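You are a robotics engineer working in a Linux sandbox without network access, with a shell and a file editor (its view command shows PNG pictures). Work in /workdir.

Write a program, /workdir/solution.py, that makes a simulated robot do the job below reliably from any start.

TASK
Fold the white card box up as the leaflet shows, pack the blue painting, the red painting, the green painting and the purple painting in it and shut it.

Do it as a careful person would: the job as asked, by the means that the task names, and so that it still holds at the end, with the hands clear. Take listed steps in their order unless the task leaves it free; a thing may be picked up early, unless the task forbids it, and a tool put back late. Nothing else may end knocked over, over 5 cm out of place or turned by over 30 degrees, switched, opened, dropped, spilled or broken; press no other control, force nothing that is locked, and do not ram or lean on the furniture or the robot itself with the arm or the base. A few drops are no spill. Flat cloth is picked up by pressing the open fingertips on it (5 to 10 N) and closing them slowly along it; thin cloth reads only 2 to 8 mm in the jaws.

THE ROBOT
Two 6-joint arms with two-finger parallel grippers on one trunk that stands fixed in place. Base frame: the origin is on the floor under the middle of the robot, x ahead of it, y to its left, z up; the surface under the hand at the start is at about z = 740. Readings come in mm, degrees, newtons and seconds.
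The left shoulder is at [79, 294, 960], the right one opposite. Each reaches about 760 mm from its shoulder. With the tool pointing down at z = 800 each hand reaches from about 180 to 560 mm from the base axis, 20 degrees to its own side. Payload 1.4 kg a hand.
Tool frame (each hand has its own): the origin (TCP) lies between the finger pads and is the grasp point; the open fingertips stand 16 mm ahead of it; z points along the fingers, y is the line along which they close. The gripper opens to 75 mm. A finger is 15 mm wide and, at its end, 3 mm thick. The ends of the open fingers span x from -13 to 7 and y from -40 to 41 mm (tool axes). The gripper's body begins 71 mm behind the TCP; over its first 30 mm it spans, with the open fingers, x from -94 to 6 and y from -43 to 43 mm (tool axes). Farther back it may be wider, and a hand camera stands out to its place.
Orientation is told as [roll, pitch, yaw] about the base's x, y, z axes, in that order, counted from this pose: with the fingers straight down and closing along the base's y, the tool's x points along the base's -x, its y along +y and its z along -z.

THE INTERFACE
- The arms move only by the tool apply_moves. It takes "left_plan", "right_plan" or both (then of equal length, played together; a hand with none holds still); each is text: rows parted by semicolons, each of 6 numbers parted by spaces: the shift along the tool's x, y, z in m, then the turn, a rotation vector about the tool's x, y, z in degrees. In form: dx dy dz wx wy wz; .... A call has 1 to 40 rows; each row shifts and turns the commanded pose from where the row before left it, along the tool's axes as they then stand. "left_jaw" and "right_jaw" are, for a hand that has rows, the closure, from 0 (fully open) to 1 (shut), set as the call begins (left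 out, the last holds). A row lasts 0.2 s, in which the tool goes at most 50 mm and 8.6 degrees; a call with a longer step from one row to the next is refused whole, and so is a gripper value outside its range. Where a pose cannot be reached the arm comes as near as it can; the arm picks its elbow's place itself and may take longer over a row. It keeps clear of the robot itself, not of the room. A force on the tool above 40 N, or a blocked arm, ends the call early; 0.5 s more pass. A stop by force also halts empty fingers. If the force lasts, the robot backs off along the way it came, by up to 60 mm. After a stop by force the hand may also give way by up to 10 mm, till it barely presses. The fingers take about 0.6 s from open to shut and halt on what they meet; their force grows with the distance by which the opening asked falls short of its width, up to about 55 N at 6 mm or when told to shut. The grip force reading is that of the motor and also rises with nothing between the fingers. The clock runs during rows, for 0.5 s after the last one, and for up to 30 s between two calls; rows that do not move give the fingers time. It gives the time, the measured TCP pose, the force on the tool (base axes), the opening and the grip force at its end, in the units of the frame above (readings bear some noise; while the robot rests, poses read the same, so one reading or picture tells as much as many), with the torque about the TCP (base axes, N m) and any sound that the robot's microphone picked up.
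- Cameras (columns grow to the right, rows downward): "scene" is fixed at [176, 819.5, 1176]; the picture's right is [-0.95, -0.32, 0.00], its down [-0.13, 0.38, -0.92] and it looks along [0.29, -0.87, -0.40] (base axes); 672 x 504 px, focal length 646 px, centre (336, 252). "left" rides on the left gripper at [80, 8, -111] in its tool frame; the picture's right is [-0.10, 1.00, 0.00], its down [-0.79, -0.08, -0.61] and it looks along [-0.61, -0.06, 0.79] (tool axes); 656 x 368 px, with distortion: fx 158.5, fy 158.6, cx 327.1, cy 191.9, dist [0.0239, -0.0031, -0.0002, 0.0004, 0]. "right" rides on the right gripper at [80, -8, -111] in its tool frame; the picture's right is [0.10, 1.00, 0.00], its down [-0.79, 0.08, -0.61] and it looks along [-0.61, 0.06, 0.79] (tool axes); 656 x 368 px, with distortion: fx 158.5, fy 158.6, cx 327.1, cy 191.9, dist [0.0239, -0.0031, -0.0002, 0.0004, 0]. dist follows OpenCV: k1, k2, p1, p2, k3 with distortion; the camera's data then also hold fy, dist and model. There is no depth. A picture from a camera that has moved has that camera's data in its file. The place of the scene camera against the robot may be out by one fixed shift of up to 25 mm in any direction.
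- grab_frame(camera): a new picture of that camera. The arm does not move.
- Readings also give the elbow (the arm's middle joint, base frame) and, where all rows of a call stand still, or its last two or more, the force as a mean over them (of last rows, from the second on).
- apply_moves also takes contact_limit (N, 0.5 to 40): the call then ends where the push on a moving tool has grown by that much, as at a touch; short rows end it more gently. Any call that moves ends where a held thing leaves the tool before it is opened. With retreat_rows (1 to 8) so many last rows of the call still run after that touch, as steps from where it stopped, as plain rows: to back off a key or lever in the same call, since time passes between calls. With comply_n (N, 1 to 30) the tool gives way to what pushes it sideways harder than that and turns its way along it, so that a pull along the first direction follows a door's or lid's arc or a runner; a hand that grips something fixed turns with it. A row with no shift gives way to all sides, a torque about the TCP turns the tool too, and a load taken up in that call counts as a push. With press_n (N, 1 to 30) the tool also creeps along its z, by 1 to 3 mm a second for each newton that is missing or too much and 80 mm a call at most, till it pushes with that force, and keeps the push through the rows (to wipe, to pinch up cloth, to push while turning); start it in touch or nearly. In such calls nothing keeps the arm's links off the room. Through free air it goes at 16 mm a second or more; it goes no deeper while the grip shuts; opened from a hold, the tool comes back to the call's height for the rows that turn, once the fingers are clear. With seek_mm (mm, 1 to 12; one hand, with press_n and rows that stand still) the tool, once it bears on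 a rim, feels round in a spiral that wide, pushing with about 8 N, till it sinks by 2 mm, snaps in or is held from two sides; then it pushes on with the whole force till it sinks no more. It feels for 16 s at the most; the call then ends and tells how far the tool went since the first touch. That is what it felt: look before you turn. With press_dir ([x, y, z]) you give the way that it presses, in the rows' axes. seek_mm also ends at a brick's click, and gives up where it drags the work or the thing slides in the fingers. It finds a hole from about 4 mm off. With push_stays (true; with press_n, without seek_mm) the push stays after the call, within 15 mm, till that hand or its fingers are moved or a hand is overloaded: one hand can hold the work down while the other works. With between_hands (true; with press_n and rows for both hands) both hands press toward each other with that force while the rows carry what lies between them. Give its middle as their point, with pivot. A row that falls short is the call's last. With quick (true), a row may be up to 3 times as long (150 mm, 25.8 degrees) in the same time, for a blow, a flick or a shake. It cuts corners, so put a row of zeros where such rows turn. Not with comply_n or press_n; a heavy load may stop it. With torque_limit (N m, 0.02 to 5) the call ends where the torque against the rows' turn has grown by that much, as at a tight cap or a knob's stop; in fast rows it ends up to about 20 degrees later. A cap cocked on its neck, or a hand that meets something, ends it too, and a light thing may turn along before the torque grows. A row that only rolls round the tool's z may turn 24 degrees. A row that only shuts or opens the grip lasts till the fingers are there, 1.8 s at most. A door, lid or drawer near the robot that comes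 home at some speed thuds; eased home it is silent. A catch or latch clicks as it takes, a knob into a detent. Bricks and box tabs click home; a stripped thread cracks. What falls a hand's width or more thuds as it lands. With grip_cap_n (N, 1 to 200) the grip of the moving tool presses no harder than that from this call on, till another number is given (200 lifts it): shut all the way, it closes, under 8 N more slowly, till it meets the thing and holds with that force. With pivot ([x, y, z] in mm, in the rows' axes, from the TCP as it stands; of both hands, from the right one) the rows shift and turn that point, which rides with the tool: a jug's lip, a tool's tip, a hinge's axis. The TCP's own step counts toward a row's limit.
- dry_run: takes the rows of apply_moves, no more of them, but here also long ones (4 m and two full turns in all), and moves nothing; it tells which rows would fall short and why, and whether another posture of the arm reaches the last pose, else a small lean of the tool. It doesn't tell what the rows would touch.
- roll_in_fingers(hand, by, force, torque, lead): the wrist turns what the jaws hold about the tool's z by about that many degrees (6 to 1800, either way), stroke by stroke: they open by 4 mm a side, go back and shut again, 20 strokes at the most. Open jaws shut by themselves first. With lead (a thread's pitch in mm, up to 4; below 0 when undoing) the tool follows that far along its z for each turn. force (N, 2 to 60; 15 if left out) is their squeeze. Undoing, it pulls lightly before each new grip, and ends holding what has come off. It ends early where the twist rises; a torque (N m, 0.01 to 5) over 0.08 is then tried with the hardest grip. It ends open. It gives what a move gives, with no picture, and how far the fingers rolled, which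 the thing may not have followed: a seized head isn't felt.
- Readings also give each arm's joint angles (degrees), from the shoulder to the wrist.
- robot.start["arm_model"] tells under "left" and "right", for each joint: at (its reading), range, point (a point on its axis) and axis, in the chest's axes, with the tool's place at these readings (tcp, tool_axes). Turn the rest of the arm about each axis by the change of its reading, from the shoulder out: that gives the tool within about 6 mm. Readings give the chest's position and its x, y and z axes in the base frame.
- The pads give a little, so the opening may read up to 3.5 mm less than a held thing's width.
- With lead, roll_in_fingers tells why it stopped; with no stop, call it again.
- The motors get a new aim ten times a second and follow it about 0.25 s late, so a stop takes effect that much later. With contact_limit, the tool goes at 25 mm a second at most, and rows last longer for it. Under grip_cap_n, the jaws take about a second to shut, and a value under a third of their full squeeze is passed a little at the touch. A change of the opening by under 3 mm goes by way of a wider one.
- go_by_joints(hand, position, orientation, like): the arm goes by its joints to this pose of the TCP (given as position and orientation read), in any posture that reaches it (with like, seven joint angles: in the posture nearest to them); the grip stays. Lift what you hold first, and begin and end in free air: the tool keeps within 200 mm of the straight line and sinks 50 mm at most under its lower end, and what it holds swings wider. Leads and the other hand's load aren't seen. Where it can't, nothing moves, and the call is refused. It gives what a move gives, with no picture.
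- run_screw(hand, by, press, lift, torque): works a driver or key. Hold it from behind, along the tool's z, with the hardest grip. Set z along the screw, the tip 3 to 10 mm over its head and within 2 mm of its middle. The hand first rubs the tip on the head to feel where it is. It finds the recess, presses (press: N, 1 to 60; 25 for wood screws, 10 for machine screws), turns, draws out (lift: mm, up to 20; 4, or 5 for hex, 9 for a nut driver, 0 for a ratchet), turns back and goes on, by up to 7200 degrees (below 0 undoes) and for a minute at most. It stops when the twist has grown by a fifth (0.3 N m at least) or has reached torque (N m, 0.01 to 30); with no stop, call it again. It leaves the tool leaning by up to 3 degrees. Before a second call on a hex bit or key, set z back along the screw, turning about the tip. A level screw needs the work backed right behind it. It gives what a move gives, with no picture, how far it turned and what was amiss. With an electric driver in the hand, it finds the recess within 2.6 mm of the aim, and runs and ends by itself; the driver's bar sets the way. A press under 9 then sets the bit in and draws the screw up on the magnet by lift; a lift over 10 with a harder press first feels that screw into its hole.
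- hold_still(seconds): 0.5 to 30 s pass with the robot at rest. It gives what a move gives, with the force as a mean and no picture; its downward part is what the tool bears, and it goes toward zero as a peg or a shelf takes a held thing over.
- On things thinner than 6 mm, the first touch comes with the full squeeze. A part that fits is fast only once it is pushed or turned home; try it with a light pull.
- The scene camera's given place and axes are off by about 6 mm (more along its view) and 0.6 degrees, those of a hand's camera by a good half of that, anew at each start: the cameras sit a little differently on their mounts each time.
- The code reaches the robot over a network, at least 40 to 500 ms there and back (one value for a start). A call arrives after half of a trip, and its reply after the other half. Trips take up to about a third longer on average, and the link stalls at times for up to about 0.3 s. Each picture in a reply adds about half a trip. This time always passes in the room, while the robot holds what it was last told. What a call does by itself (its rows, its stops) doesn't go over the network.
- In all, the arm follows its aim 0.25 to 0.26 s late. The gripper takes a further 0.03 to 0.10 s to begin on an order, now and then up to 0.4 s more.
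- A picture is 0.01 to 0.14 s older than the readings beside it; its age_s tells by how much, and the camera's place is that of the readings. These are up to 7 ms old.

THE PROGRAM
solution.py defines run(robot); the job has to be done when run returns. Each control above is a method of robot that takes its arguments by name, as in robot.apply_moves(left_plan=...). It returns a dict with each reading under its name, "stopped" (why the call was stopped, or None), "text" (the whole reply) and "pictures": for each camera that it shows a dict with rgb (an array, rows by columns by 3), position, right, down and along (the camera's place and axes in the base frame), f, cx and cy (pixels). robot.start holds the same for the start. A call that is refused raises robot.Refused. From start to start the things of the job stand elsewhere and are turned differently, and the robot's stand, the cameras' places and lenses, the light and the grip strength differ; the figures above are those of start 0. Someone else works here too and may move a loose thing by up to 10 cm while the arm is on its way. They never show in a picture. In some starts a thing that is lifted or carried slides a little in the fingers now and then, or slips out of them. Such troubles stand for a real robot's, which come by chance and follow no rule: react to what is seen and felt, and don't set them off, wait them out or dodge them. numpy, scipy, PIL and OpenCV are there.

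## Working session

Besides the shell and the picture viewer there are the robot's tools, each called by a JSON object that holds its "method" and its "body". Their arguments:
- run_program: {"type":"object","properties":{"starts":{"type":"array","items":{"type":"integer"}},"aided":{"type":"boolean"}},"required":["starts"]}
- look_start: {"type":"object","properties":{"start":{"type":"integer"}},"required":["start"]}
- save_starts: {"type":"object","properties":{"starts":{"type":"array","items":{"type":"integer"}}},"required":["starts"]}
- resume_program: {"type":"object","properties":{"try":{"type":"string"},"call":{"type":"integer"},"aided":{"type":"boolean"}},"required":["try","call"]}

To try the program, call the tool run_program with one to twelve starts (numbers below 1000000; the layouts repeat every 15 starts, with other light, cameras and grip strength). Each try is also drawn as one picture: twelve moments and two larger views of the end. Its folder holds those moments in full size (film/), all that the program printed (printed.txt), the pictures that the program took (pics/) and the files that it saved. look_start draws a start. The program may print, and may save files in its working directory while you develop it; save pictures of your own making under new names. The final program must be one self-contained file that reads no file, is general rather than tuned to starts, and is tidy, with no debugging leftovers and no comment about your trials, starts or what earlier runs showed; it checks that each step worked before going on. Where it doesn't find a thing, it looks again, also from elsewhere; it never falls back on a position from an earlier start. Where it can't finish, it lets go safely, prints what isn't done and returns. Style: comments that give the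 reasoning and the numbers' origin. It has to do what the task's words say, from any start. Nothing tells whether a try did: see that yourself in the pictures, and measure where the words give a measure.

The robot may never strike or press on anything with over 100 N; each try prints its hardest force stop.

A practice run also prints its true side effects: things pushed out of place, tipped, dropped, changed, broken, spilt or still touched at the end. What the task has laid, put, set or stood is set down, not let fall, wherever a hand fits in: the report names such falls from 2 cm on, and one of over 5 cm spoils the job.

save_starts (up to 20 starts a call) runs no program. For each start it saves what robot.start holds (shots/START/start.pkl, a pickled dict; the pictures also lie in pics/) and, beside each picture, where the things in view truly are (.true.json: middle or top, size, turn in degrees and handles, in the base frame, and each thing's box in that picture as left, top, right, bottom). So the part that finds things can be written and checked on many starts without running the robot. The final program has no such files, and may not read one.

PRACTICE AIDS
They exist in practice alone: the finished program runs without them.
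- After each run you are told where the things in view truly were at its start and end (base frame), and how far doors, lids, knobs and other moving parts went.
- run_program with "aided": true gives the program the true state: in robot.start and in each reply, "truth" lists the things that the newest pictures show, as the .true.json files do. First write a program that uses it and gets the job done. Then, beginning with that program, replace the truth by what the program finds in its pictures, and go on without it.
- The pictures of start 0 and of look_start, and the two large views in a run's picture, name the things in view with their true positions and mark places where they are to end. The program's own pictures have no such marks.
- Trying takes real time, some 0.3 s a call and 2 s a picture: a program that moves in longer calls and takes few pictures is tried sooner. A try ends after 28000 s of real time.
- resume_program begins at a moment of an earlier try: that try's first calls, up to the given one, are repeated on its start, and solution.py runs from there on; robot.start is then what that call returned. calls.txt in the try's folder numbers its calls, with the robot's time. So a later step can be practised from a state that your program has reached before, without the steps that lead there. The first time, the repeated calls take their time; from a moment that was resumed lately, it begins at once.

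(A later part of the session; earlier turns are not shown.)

{"method": "run_program", "body": {"starts": [0,3,5,8,11,14], "aided": true}}

```text
start 0: the program ran to its end; ended at 57 s after 32 calls; force stops 0; side effects: none; picture: runs/059_start0/film.png
truly, at the start (base frame, mm): white card box middle [398.0, 3.0, 741.0], turned -119.0 degrees; blue painting middle [256.0, 295.0, 748.0], turned 66.0 degrees; white card box inside top [400.0, 2.0, 743.0], turned -119.0 degrees; red painting middle [271.0, -252.0, 748.0], turned 109.0 degrees; green painting middle [384.0, 279.0, 748.0], turned -129.0 degrees; purple painting middle [421.0, -230.0, 748.0], turned -145.0 degrees; white card box left front ear middle [373.0, 147.0, 741.0], turned to -0.0 degrees (shut 90.0, open 0.0); white card box right side middle [343.0, -96.0, 741.0], turned to 0.0 degrees (shut 90.0, open 0.0); white card box right front ear middle [262.0, -50.0, 741.0], turned to -0.0 degrees (shut 90.0, open 0.0); white card box left side middle [454.0, 101.0, 741.0], turned to 0.0 degrees (shut 90.0, open 0.0); white card box inner wall middle [276.0, 72.0, 741.0], turned to 0.0 degrees (shut 90.0, open 0.0); white card box wall top middle [298.0, 60.0, 741.0], turned to -0.0 degrees (shut 90.0, open 0.0); white card box right back ear middle [421.0, -140.0, 741.0], turned to 0.0 degrees (shut 90.0, open 0.0); white card box front wall middle [319.0, 47.0, 741.0], turned to -0.0 degrees (shut 90.0, open 0.0); white card box back wall middle [477.0, -42.0, 741.0], turned to -0.0 degrees (shut 90.0, open 0.0); white card box right lid wing middle [504.0, -175.0, 741.0], turned to 0.0 degrees (shut 90.0, open 0.0)
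truly, at the end (base frame, mm): white card box middle [398.0, 3.0, 741.0], turned -119.0 degrees; blue painting middle [256.0, 295.0, 748.0], turned 66.0 degrees; white card box inside top [400.0, 2.0, 743.0], turned -119.0 degrees; red painting middle [271.0, -252.0, 748.0], turned 109.0 degrees; green painting middle [384.0, 279.0, 748.0], turned -129.0 degrees; purple painting middle [421.0, -230.0, 748.0], turned -145.0 degrees; white card box left front ear middle [373.0, 147.0, 741.0], turned to -0.0 degrees (shut 90.0, open 0.0); yellow divider middle [323.0, -575.0, 785.0], turned -90.0 degrees; red divider middle [365.0, -575.0, 785.0], turned -90.0 degrees; white card box right back ear middle [421.0, -140.0, 741.0], turned to 0.0 degrees (shut 90.0, open 0.0); blue divider middle [405.0, -575.0, 785.0], turned -90.0 degrees; white card box right side middle [343.0, -96.0, 741.0], turned to 0.0 degrees (shut 90.0, open 0.0); gold roller middle [326.0, 579.0, 761.0], turned 37.0 degrees; red divider middle [447.0, -575.0, 785.0], turned -90.0 degrees; divider rack middle [406.0, -575.0, 751.0], turned -90.0 degrees; white card box inner wall middle [276.0, 72.0, 741.0], turned to 0.0 degrees (shut 90.0, open 0.0)
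truly, parts that move: white card box left front ear turns from 90 (shut) to 0 (open) degrees: -0 at the start, -0 to -0 on the way, -0 at the end; white card box right side turns from 90 (shut) to 0 (open) degrees: 0 at the start, 0 to 0 on the way, 0 at the end; white card box right front ear turns from 90 (shut) to 0 (open) degrees: -0 at the start, -0 to -0 on the way, -0 at the end; white card box left side turns from 90 (shut) to 0 (open) degrees: 0 at the start, 0 to 0 on the way, 0 at the end; white card box inner wall turns from 90 (shut) to 0 (open) degrees: 0 at the start, 0 to 0 on the way, 0 at the end; white card box wall top turns from 90 (shut) to 0 (open) degrees: -0 at the start, -0 to -0 on the way, -0 at the end; white card box right back ear turns from 90 (shut) to 0 (open) degrees: 0 at the start, 0 to 0 on the way, 0 at the end; white card box front wall turns from 90 (shut) to 0 (open) degrees: -0 at the start, -0 to -0 on the way, -0 at the end

start 3: the program crashed; ended at 53 s after 25 calls; force stops 0; side effects: none; picture: runs/059_start3/film.png
truly, at the start (base frame, mm): white card box middle [447.0, 105.0, 741.0], turned -101.0 degrees; blue painting middle [394.0, 340.0, 748.0], turned -95.0 degrees; white card box inside top [449.0, 105.0, 743.0], turned -101.0 degrees; red painting middle [424.0, -153.0, 748.0], turned 87.0 degrees; green painting middle [486.0, 383.0, 748.0], turned 168.0 degrees; purple painting middle [565.0, -125.0, 748.0], turned -82.0 degrees; white card box left front ear middle [377.0, 233.0, 741.0], turned to -0.0 degrees (shut 90.0, open 0.0); white card box inner wall middle [309.0, 131.0, 741.0], turned to 0.0 degrees (shut 90.0, open 0.0); white card box wall top middle [333.0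, 127.0, 741.0], turned to -0.0 degrees (shut 90.0, open 0.0); white card box front wall middle [358.0, 122.0, 741.0], turned to -0.0 degrees (shut 90.0, open 0.0); white card box right front ear middle [334.0, 12.0, 741.0], turned to -0.0 degrees (shut 90.0, open 0.0); white card box left side middle [468.0, 216.0, 741.0], turned to 0.0 degrees (shut 90.0, open 0.0); white card box right side middle [426.0, -6.0, 741.0], turned to 0.0 degrees (shut 90.0, open 0.0); white card box left back ear middle [557.0, 199.0, 741.0], turned to 0.0 degrees (shut 90.0, open 0.0); white card box back wall middle [536.0, 88.0, 741.0], turned to -0.0 degrees (shut 90.0, open 0.0); white card box right back ear middle [514.0, -23.0, 741.0], turned to 0.0 degrees (shut 90.0, open 0.0)
truly, at the end (base frame, mm): white card box middle [447.0, 105.0, 741.0], turned -101.0 degrees; blue painting middle [394.0, 340.0, 748.0], turned -95.0 degrees; white card box inside top [449.0, 105.0, 743.0], turned -101.0 degrees; red painting middle [424.0, -153.0, 748.0], turned 87.0 degrees; green painting middle [486.0, 383.0, 748.0], turned 168.0 degrees; purple painting middle [565.0, -125.0, 748.0], turned -82.0 degrees; white card box front wall middle [358.0, 122.0, 741.0], turned to -0.0 degrees (shut 90.0, open 0.0); white card box wall top middle [333.0, 127.0, 741.0], turned to -0.0 degrees (shut 90.0, open 0.0); white card box inner wall middle [309.0, 131.0, 741.0], turned to 0.0 degrees (shut 90.0, open 0.0); white card box left front ear middle [377.0, 233.0, 741.0], turned to -0.0 degrees (shut 90.0, open 0.0); white card box right front ear middle [334.0, 12.0, 741.0], turned to -0.0 degrees (shut 90.0, open 0.0); white card box left side middle [468.0, 216.0, 741.0], turned to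 0.0 degrees (shut 90.0, open 0.0); white card box right side middle [426.0, -6.0, 741.0], turned to 0.0 degrees (shut 90.0, open 0.0); white card box back wall middle [536.0, 88.0, 741.0], turned to -0.0 degrees (shut 90.0, open 0.0); white card box left back ear middle [557.0, 199.0, 741.0], turned to 0.0 degrees (shut 90.0, open 0.0); white card box right back ear middle [514.0, -23.0, 741.0], turned to 0.0 degrees (shut 90.0, open 0.0)
truly, parts that move: white card box left front ear turns from 90 (shut) to 0 (open) degrees: -0 at the start, -0 to -0 on the way, -0 at the end; white card box inner wall turns from 90 (shut) to 0 (open) degrees: 0 at the start, 0 to 0 on the way, 0 at the end; white card box wall top turns from 90 (shut) to 0 (open) degrees: -0 at the start, -0 to -0 on the way, -0 at the end; white card box front wall turns from 90 (shut) to 0 (open) degrees: -0 at the start, -0 to -0 on the way, -0 at the end; white card box right front ear turns from 90 (shut) to 0 (open) degrees: -0 at the start, -0 to -0 on the way, -0 at the end; white card box left side turns from 90 (shut) to 0 (open) degrees: 0 at the start, 0 to 0 on the way, 0 at the end; white card box right side turns from 90 (shut) to 0 (open) degrees: 0 at the start, 0 to 0 on the way, 0 at the end; white card box left back ear turns from 90 (shut) to 0 (open) degrees: 0 at the start, 0 to 0 on the way, 0 at the end
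Traceback (most recent call last):
  File "solution.py", line 1274, in run
    B=calibrate(rig,B); job=DEV['job']=Job(rig,B)
  File "solution.py", line 736, in calibrate
    rig.fly({hand: G})
    ~~~~~~~^^^^^^^^^^^
  File "solution.py", line 649, in fly
    self.play(plans, jaws)
    ~~~~~~~~~^^^^^^^^^^^^^
  File "solution.py", line 1245, in play
    return _play(self, plans, jaws, **o)
  File "solution.py", line 592, in play
    raise Stopped(reply['stopped'] or 'a place is out of reach')
<run_path>.Stopped: a place is out of reach

start 5: the program crashed; ended at 47 s after 25 calls; force stops 0; side effects: none; picture: runs/059_start5/film.png
truly, at the start (base frame, mm): white card box middle [501.0, 82.0, 741.0], turned 108.0 degrees; blue painting middle [330.0, 240.0, 748.0], turned 169.0 degrees; white card box inside top [500.0, 82.0, 743.0], turned 108.0 degrees; red painting middle [273.0, -139.0, 748.0], turned 142.0 degrees; green painting middle [559.0, 318.0, 748.0], turned 19.0 degrees; purple painting middle [463.0, -183.0, 748.0], turned -85.0 degrees; white card box right back ear middle [381.0, 163.0, 741.0], turned to 0.0 degrees (shut 90.0, open 0.0); white card box right lid wing middle [299.0, 126.0, 741.0], turned to 0.0 degrees (shut 90.0, open 0.0); white card box right side middle [467.0, 190.0, 741.0], turned to 0.0 degrees (shut 90.0, open 0.0); white card box lid flap middle [256.0, 4.0, 741.0], turned to 0.0 degrees (shut 90.0, open 0.0); white card box left lid wing middle [362.0, -70.0, 741.0], turned to 0.0 degrees (shut 90.0, open 0.0); white card box back wall middle [415.0, 55.0, 741.0], turned to -0.0 degrees (shut 90.0, open 0.0); white card box lid middle [333.0, 29.0, 741.0], turned to 0.0 degrees (shut 90.0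, open 0.0); white card box right front ear middle [556.0, 218.0, 741.0], turned to -0.0 degrees (shut 90.0, open 0.0); white card box left back ear middle [449.0, -53.0, 741.0], turned to 0.0 degrees (shut 90.0, open 0.0); white card box front wall middle [588.0, 110.0, 741.0], turned to -0.0 degrees (shut 90.0, open 0.0)
truly, at the end (base frame, mm): white card box middle [501.0, 82.0, 741.0], turned 108.0 degrees; blue painting middle [330.0, 240.0, 748.0], turned 169.0 degrees; white card box inside top [500.0, 82.0, 743.0], turned 108.0 degrees; red painting middle [273.0, -139.0, 748.0], turned 142.0 degrees; green painting middle [559.0, 318.0, 748.0], turned 19.0 degrees; purple painting middle [463.0, -183.0, 748.0], turned -85.0 degrees; white card box right back ear middle [381.0, 163.0, 741.0], turned to 0.0 degrees (shut 90.0, open 0.0); white card box back wall middle [415.0, 55.0, 741.0], turned to -0.0 degrees (shut 90.0, open 0.0); white card box right side middle [467.0, 190.0, 741.0], turned to 0.0 degrees (shut 90.0, open 0.0); white card box right lid wing middle [299.0, 126.0, 741.0], turned to 0.0 degrees (shut 90.0, open 0.0); white card box lid middle [333.0, 29.0, 741.0], turned to 0.0 degrees (shut 90.0, open 0.0); white card box right front ear middle [556.0, 218.0, 741.0], turned to -0.0 degrees (shut 90.0, open 0.0); white card box front wall middle [588.0, 110.0, 741.0], turned to -0.0 degrees (shut 90.0, open 0.0); white card box left back ear middle [449.0, -53.0, 741.0], turned to 0.0 degrees (shut 90.0, open 0.0); white card box left side middle [535.0, -26.0, 741.0], turned to 0.0 degrees (shut 90.0, open 0.0); white card box wall top middle [611.0, 117.0, 741.0], turned to -0.0 degrees (shut 90.0, open 0.0)
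truly, parts that move: white card box right back ear turns from 90 (shut) to 0 (open) degrees: 0 at the start, 0 to 0 on the way, 0 at the end; white card box right lid wing turns from 90 (shut) to 0 (open) degrees: 0 at the start, 0 to 0 on the way, 0 at the end; white card box right side turns from 90 (shut) to 0 (open) degrees: 0 at the start, 0 to 0 on the way, 0 at the end; white card box lid flap turns from 90 (shut) to 0 (open) degrees: 0 at the start, 0 to 0 on the way, 0 at the end; white card box left lid wing turns from 90 (shut) to 0 (open) degrees: 0 at the start, 0 to 0 on the way, 0 at the end; white card box back wall turns from 90 (shut) to 0 (open) degrees: -0 at the start, -0 to -0 on the way, -0 at the end; white card box lid turns from 90 (shut) to 0 (open) degrees: 0 at the start, 0 to 0 on the way, 0 at the end; white card box right front ear turns from 90 (shut) to 0 (open) degrees: -0 at the start, -0 to -0 on the way, -0 at the end
Traceback (most recent call last):
  File "solution.py", line 1274, in run
    B=calibrate(rig,B); job=DEV['job']=Job(rig,B)
  File "solution.py", line 736, in calibrate
    rig.fly({hand: G})
    ~~~~~~~^^^^^^^^^^^
  File "solution.py", line 649, in fly
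    self.play(plans, jaws)
    ~~~~~~~~~^^^^^^^^^^^^^
  File "solution.py", line 1245, in play
    return _play(self, plans, jaws, **o)
  File "solution.py", line 592, in play
    raise Stopped(reply['stopped'] or 'a place is out of reach')
<run_path>.Stopped: a place is out of reach

start 8: the program crashed; ended at 52 s after 25 calls; force stops 0; side effects: none; picture: runs/059_start8/film.png
truly, at the start (base frame, mm): white card box middle [465.0, 70.0, 741.0], turned -79.0 degrees; blue painting middle [616.0, 289.0, 748.0], turned 116.0 degrees; white card box inside top [467.0, 70.0, 743.0], turned -79.0 degrees; red painting middle [475.0, -248.0, 748.0], turned 107.0 degrees; green painting middle [414.0, 404.0, 748.0], turned 158.0 degrees; purple painting middle [424.0, -136.0, 748.0], turned -13.0 degrees; white card box left front ear middle [352.0, 162.0, 741.0], turned to -0.0 degrees (shut 90.0, open 0.0); white card box inner wall middle [328.0, 42.0, 741.0], turned to 0.0 degrees (shut 90.0, open 0.0); white card box right front ear middle [396.0, -59.0, 741.0], turned to -0.0 degrees (shut 90.0, open 0.0); white card box wall top middle [352.0, 47.0, 741.0], turned to -0.0 degrees (shut 90.0, open 0.0); white card box left side middle [443.0, 181.0, 741.0], turned to 0.0 degrees (shut 90.0, open 0.0); white card box front wall middle [376.0, 52.0, 741.0], turned to -0.0 degrees (shut 90.0, open 0.0); white card box right side middle [487.0, -41.0, 741.0], turned to 0.0 degrees (shut 90.0, open 0.0); white card box left back ear middle [532.0, 198.0, 741.0], turned to 0.0 degrees (shut 90.0, open 0.0); white card box back wall middle [554.0, 87.0, 741.0], turned to -0.0 degrees (shut 90.0, open 0.0); white card box right back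 ear middle [575.0, -24.0, 741.0], turned to 0.0 degrees (shut 90.0, open 0.0)
truly, at the end (base frame, mm): white card box middle [465.0, 70.0, 741.0], turned -79.0 degrees; blue painting middle [616.0, 289.0, 748.0], turned 116.0 degrees; white card box inside top [467.0, 70.0, 743.0], turned -79.0 degrees; red painting middle [475.0, -248.0, 748.0], turned 107.0 degrees; green painting middle [414.0, 404.0, 748.0], turned 158.0 degrees; purple painting middle [424.0, -136.0, 748.0], turned -13.0 degrees; white card box front wall middle [376.0, 52.0, 741.0], turned to -0.0 degrees (shut 90.0, open 0.0); white card box wall top middle [352.0, 47.0, 741.0], turned to -0.0 degrees (shut 90.0, open 0.0); white card box left front ear middle [352.0, 162.0, 741.0], turned to -0.0 degrees (shut 90.0, open 0.0); white card box left side middle [443.0, 181.0, 741.0], turned to 0.0 degrees (shut 90.0, open 0.0); white card box inner wall middle [328.0, 42.0, 741.0], turned to 0.0 degrees (shut 90.0, open 0.0); white card box back wall middle [554.0, 87.0, 741.0], turned to -0.0 degrees (shut 90.0, open 0.0); white card box right front ear middle [396.0, -59.0, 741.0], turned to -0.0 degrees (shut 90.0, open 0.0); white card box right side middle [487.0, -41.0, 741.0], turned to 0.0 degrees (shut 90.0, open 0.0); white card box left back ear middle [532.0, 198.0, 741.0], turned to 0.0 degrees (shut 90.0, open 0.0); white card box right back ear middle [575.0, -24.0, 741.0], turned to 0.0 degrees (shut 90.0, open 0.0)
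truly, parts that move: white card box left front ear turns from 90 (shut) to 0 (open) degrees: -0 at the start, -0 to -0 on the way, -0 at the end; white card box inner wall turns from 90 (shut) to 0 (open) degrees: 0 at the start, 0 to 0 on the way, 0 at the end; white card box right front ear turns from 90 (shut) to 0 (open) degrees: -0 at the start, -0 to -0 on the way, -0 at the end; white card box wall top turns from 90 (shut) to 0 (open) degrees: -0 at the start, -0 to -0 on the way, -0 at the end; white card box left side turns from 90 (shut) to 0 (open) degrees: 0 at the start, 0 to 0 on the way, 0 at the end; white card box front wall turns from 90 (shut) to 0 (open) degrees: -0 at the start, -0 to -0 on the way, -0 at the end; white card box right side turns from 90 (shut) to 0 (open) degrees: 0 at the start, 0 to 0 on the way, 0 at the end; white card box left back ear turns from 90 (shut) to 0 (open) degrees: 0 at the start, 0 to 0 on the way, 0 at the end
Traceback (most recent call last):
  File "solution.py", line 1274, in run
    B=calibrate(rig,B); job=DEV['job']=Job(rig,B)
  File "solution.py", line 736, in calibrate
    rig.fly({hand: G})
    ~~~~~~~^^^^^^^^^^^
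  File "solution.py", line 649, in fly
    self.play(plans, jaws)
    ~~~~~~~~~^^^^^^^^^^^^^
  File "solution.py", line 1245, in play
    return _play(self, plans, jaws, **o)
  File "solution.py", line 592, in play
    raise Stopped(reply['stopped'] or 'a place is out of reach')
<run_path>.Stopped: a place is out of reach

start 11: the program crashed; ended at 47 s after 25 calls; force stops 0; side effects: none; picture: runs/059_start11/film.png
truly, at the start (base frame, mm): white card box middle [419.0, 59.0, 741.0], turned -93.0 degrees; blue painting middle [480.0, 423.0, 748.0], turned 13.0 degrees; white card box inside top [421.0, 59.0, 743.0], turned -93.0 degrees; red painting middle [381.0, -156.0, 748.0], turned -24.0 degrees; green painting middle [660.0, 245.0, 748.0], turned 160.0 degrees; purple painting middle [558.0, -181.0, 748.0], turned 65.0 degrees; white card box left front ear middle [332.0, 176.0, 741.0], turned to -0.0 degrees (shut 90.0, open 0.0); white card box left side middle [424.0, 172.0, 741.0], turned to 0.0 degrees (shut 90.0, open 0.0); yellow divider middle [373.0, -525.0, 785.0], turned -90.0 degrees; white card box front wall middle [329.0, 63.0, 741.0], turned to -0.0 degrees (shut 90.0, open 0.0); white card box wall top middle [304.0, 64.0, 741.0], turned to -0.0 degrees (shut 90.0, open 0.0); white card box left back ear middle [514.0, 168.0, 741.0], turned to 0.0 degrees (shut 90.0, open 0.0); red divider middle [415.0, -525.0, 785.0], turned -90.0 degrees; white card box inner wall middle [279.0, 66.0, 741.0], turned to 0.0 degrees (shut 90.0, open 0.0); blue divider middle [455.0, -525.0, 785.0], turned -90.0 degrees; white card box back wall middle [510.0, 55.0, 741.0], turned to -0.0 degrees (shut 90.0, open 0.0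)
truly, at the end (base frame, mm): white card box middle [419.0, 59.0, 741.0], turned -93.0 degrees; blue painting middle [480.0, 423.0, 748.0], turned 13.0 degrees; white card box inside top [421.0, 59.0, 743.0], turned -93.0 degrees; red painting middle [381.0, -156.0, 748.0], turned -24.0 degrees; green painting middle [660.0, 245.0, 748.0], turned 160.0 degrees; purple painting middle [558.0, -181.0, 748.0], turned 65.0 degrees; white card box front wall middle [329.0, 63.0, 741.0], turned to -0.0 degrees (shut 90.0, open 0.0); white card box wall top middle [304.0, 64.0, 741.0], turned to -0.0 degrees (shut 90.0, open 0.0); white card box left side middle [424.0, 172.0, 741.0], turned to 0.0 degrees (shut 90.0, open 0.0); white card box left front ear middle [332.0, 176.0, 741.0], turned to -0.0 degrees (shut 90.0, open 0.0); white card box inner wall middle [279.0, 66.0, 741.0], turned to 0.0 degrees (shut 90.0, open 0.0); white card box back wall middle [510.0, 55.0, 741.0], turned to -0.0 degrees (shut 90.0, open 0.0); white card box right side middle [414.0, -54.0, 741.0], turned to 0.0 degrees (shut 90.0, open 0.0); white card box left back ear middle [514.0, 168.0, 741.0], turned to 0.0 degrees (shut 90.0, open 0.0); white card box right front ear middle [321.0, -50.0, 741.0], turned to -0.0 degrees (shut 90.0, open 0.0); white card box right back ear middle [504.0, -58.0, 741.0], turned to 0.0 degrees (shut 90.0, open 0.0)
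truly, parts that move: white card box left front ear turns from 90 (shut) to 0 (open) degrees: -0 at the start, -0 to -0 on the way, -0 at the end; white card box left side turns from 90 (shut) to 0 (open) degrees: 0 at the start, 0 to 0 on the way, 0 at the end; white card box front wall turns from 90 (shut) to 0 (open) degrees: -0 at the start, -0 to -0 on the way, -0 at the end; white card box wall top turns from 90 (shut) to 0 (open) degrees: -0 at the start, -0 to -0 on the way, -0 at the end; white card box left back ear turns from 90 (shut) to 0 (open) degrees: 0 at the start, 0 to 0 on the way, 0 at the end; white card box inner wall turns from 90 (shut) to 0 (open) degrees: 0 at the start, 0 to 0 on the way, 0 at the end; white card box back wall turns from 90 (shut) to 0 (open) degrees: -0 at the start, -0 to -0 on the way, -0 at the end; white card box right side turns from 90 (shut) to 0 (open) degrees: 0 at the start, 0 to 0 on the way, 0 at the end
Traceback (most recent call last):
  File "solution.py", line 1274, in run
    B=calibrate(rig,B); job=DEV['job']=Job(rig,B)
  File "solution.py", line 736, in calibrate
    rig.fly({hand: G})
    ~~~~~~~^^^^^^^^^^^
  File "solution.py", line 649, in fly
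    self.play(plans, jaws)
    ~~~~~~~~~^^^^^^^^^^^^^
  File "solution.py", line 1245, in play
    return _play(self, plans, jaws, **o)
  File "solution.py", line 592, in play
    raise Stopped(reply['stopped'] or 'a place is out of reach')
<run_path>.Stopped: a place is out of reach

start 14: the program ran to its end; ended at 70 s after 32 calls; force stops 0; side effects: none; picture: runs/059_start14/film.png
truly, at the start (base frame, mm): white card box middle [401.0, 11.0, 741.0], turned -97.0 degrees; blue painting middle [395.0, 281.0, 748.0], turned -84.0 degrees; white card box inside top [403.0, 11.0, 743.0], turned -97.0 degrees; red painting middle [284.0, -218.0, 748.0], turned -170.0 degrees; green painting middle [282.0, 236.0, 748.0], turned 124.0 degrees; purple painting middle [444.0, -189.0, 748.0], turned -126.0 degrees; white card box right front ear middle [295.0, -89.0, 741.0], turned to -0.0 degrees (shut 90.0, open 0.0); white card box left front ear middle [324.0, 135.0, 741.0], turned to -0.0 degrees (shut 90.0, open 0.0); white card box right side middle [387.0, -101.0, 741.0], turned to 0.0 degrees (shut 90.0, open 0.0); white card box left side middle [416.0, 123.0, 741.0], turned to 0.0 degrees (shut 90.0, open 0.0); white card box front wall middle [311.0, 23.0, 741.0], turned to -0.0 degrees (shut 90.0, open 0.0); white card box wall top middle [287.0, 26.0, 741.0], turned to -0.0 degrees (shut 90.0, open 0.0); white card box inner wall middle [263.0, 29.0, 741.0], turned to 0.0 degrees (shut 90.0, open 0.0); white card box right back ear middle [476.0, -113.0, 741.0], turned to 0.0 degrees (shut 90.0, open 0.0); white card box left back ear middle [506.0, 111.0, 741.0], turned to 0.0 degrees (shut 90.0, open 0.0); white card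 box back wall middle [491.0, -1.0, 741.0], turned to -0.0 degrees (shut 90.0, open 0.0)
truly, at the end (base frame, mm): white card box middle [401.0, 11.0, 741.0], turned -97.0 degrees; blue painting middle [395.0, 281.0, 748.0], turned -84.0 degrees; white card box inside top [403.0, 11.0, 743.0], turned -97.0 degrees; red painting middle [284.0, -218.0, 748.0], turned -170.0 degrees; green painting middle [282.0, 236.0, 748.0], turned 124.0 degrees; purple painting middle [444.0, -189.0, 748.0], turned -126.0 degrees; white card box left front ear middle [324.0, 135.0, 741.0], turned to -0.0 degrees (shut 90.0, open 0.0); yellow divider middle [323.0, -575.0, 785.0], turned -90.0 degrees; red divider middle [365.0, -575.0, 785.0], turned -90.0 degrees; white card box right front ear middle [295.0, -89.0, 741.0], turned to -0.0 degrees (shut 90.0, open 0.0); gold roller middle [326.0, 579.0, 761.0], turned 37.0 degrees; blue divider middle [405.0, -575.0, 785.0], turned -90.0 degrees; white card box left side middle [416.0, 123.0, 741.0], turned to 0.0 degrees (shut 90.0, open 0.0); white card box right side middle [387.0, -101.0, 741.0], turned to 0.0 degrees (shut 90.0, open 0.0); silver roller middle [391.0, 590.0, 761.0], turned 8.0 degrees; red divider middle [447.0, -575.0, 785.0], turned -90.0 degrees
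truly, parts that move: white card box right front ear turns from 90 (shut) to 0 (open) degrees: -0 at the start, -0 to -0 on the way, -0 at the end; white card box left front ear turns from 90 (shut) to 0 (open) degrees: -0 at the start, -0 to -0 on the way, -0 at the end; white card box right side turns from 90 (shut) to 0 (open) degrees: 0 at the start, 0 to 0 on the way, 0 at the end; white card box left side turns from 90 (shut) to 0 (open) degrees: 0 at the start, 0 to 0 on the way, 0 at the end; white card box front wall turns from 90 (shut) to 0 (open) degrees: -0 at the start, -0 to -0 on the way, -0 at the end; white card box wall top turns from 90 (shut) to 0 (open) degrees: -0 at the start, -0 to -0 on the way, -0 at the end; white card box inner wall turns from 90 (shut) to 0 (open) degrees: 0 at the start, 0 to 0 on the way, 0 at the end; white card box right back ear turns from 90 (shut) to 0 (open) degrees: 0 at the start, 0 to 0 on the way, 0 at the end
```

```bash
cd /workdir; for d in $(ls -d runs/* | tail -6); do echo $d $(stat -c %y $d/log.txt | cut -c12-19); grep -E '^(cal|true)' $d/log.txt | cut -c1-200; done
```

```text
runs/059_start0 20:51:48
cal left [0. 0. 0.2 3.2 -1.2 -3.8 0.7 -0.7 -0. 0. 0. -2.3] [82.8 6.4 -131.3] [1.4 1.1 1.1 1.9 2. 1.4 2.8] [380.3 2. 740. ] -119.91 [0.3 0.7 0.3 0.3 0.4 0.4] [0. 0. -0.2 0.2 -0. -0.1]
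cal right [0.2 -0.1 -0.6 -0.9 -1. 3.5 -0.1 -0.5 0. -6.7 -0.4 -1.2] [82.5 -4.3 -129.9] [1.4 1.1 1.1 1.9 2. 1.4 2.7 1.5 1.1 0.5 0.8 0.6 1.3 1.1] [392.7 8.5 740. ] -118.82 [0.2 0.6 0.3 0.2 0.4 0.4] [0. -
true [398. 3. 740.] -119.0 est [392.7 8.5 740. ] -118.82 time 56.5 85.75
runs/059_start11 20:51:26
cal left [0. 0.2 0.4 -3. 2.6 1. 0. -1.2 -0. -0. -0. 0.5] [75.7 7.5 -122.1] [0.5 2.7 0.7 0.9 1.5 0.9 1.1] [432.3 66.9 740. ] -91.72 [0.2 0.7 0.5 0.3 0.4 0.4] [0. -0. -0.3 0. -0. 0. ]
runs/059_start14 20:51:20
cal left [0. -0. -0. -2.3 -1.7 1.5 0.2 -0.8 -0. 0. 0. 0.8] [81.9 6. -129.7] [1.9 3.6 0.9 1.5 1.2 2. 0.9] [406.3 5.7 740. ] -98.12 [0.2 0.7 0.5 0.3 0.3 0.3] [-0. -0.1 -0. 0. -0. -0. ]
cal right [-0.9 0.4 -0.2 1.3 -1.4 1.9 -0.2 -0.7 -0.1 4.8 -1.8 -1.3] [86.1 -1.8 -131.8] [1.9 3.6 0.9 1.5 1.2 2. 1. 1.2 2.8 0.9 0.5 1. 2.2 0.8] [401.8 8. 740. ] -98.04 [0.2 0.7 0.5 0.4 0.4 0.4] [-0. -0.
true [401. 11. 740.] -97.0 est [401.8 8. 740. ] -98.04 time 68.8 98.35
runs/059_start3 20:50:52
cal left [0. 0.1 -0.2 -3.3 -0.6 -3. 0.3 -1. -0. 0. -0. -1.2] [78.1 7.9 -131.1] [1.3 1.7 0.8 0.9 1.5 0.9 1.7] [459.7 104.9 740. ] -101.19 [0.3 0.8 0.5 0.3 0.3 0.4] [-0. -0. -0.1 0.1 0. -0.1]
runs/059_start5 20:50:49
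cal left [0. -0.7 0.8 -1.7 0.1 0.5 0.1 -0.5 -0. -0. -0. 0. ] [77. 11.1 -127.3] [1. 2.4 1.2 1. 1.7 2.3 2. ] [502.2 82. 740. ] 107.56 [0.3 0.8 0.5 0.3 0.3 0.4] [-0. -0.1 -0.1 -0.1 -0.1 -0.1]
runs/059_start8 20:50:53
cal left [0. -0.5 0.1 -0.8 0.7 -1.4 0.1 -0.4 -0. 0. 0. -1.3] [83.2 7.2 -129.7] [1. 1. 1. 0.6 1.2 1.4 0.9] [467.1 73.3 740. ] -78.52 [0.3 0.8 0.4 0.3 0.5 0.3] [0. -0. -0.3 0.3 -0. 0. ]
```

```bash
cd /workdir; for s in 3 5 8 11; do grep -E 'TEXT|CLOSE|REACH' runs/059_start$s/log.txt | cut -c1-260; grep survey runs/059_start$s/log.txt | tail -1; done; tail -3 runs/059_start3/calls.txt | cut -c1-400
```

```text
 CLOSE hands -21 body-table 121 trunk 107 
 TEXT #25 ['right hand out of reach, approached as far as the arm can: row 6 (row 6: the arm would meet the other arm; short by 9.0 mm and 3.0 degrees)']
survey right 3 (np.float64(0.9607843137217225), np.int64(245)) True
 CLOSE hands -16 body-table 126 trunk 106 
 TEXT #25 ['right hand out of reach, approached as far as the arm can: row 6 (row 6: the arm would meet the other arm; short by 5.0 mm and 2.0 degrees)']
survey right 3 (np.float64(0.9670329670276537), np.int64(176)) True
 CLOSE hands -19 body-table 124 trunk 111 
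 TEXT #25 ['right hand out of reach, approached as far as the arm can: row 6 (row 6: the arm would meet the other arm; short by 6.0 mm and 2.0 degrees)']
survey right 3 (np.float64(0.9734513274293211), np.int64(220)) True
 CLOSE hands -24 body-table 112 trunk 106 
 TEXT #25 ['right hand out of reach, approached as far as the arm can: row 6 (row 6: the arm would meet the other arm; short by 9.0 mm and 3.0 degrees)']
survey right 3 (np.float64(0.9743589743548104), np.int64(228)) True
23 49.9 s apply_moves
24 50.2 s grab_frame
25 53.0 s apply_moves
```

```bash
cd /workdir
python3 - <<'E'
import cv2,numpy as np
a=cv2.imread('/workdir/runs/058_start13/film/11_891s.png'); print(a.shape)
f=cv2.imread('/workdir/runs/058_start13/film.png'); print(f.shape)
cv2.imwrite('/tmp/a.png',f[f.shape[0]*3//5:])
E
```

```text
(400, 640, 3)
(1000, 1280, 3)
```

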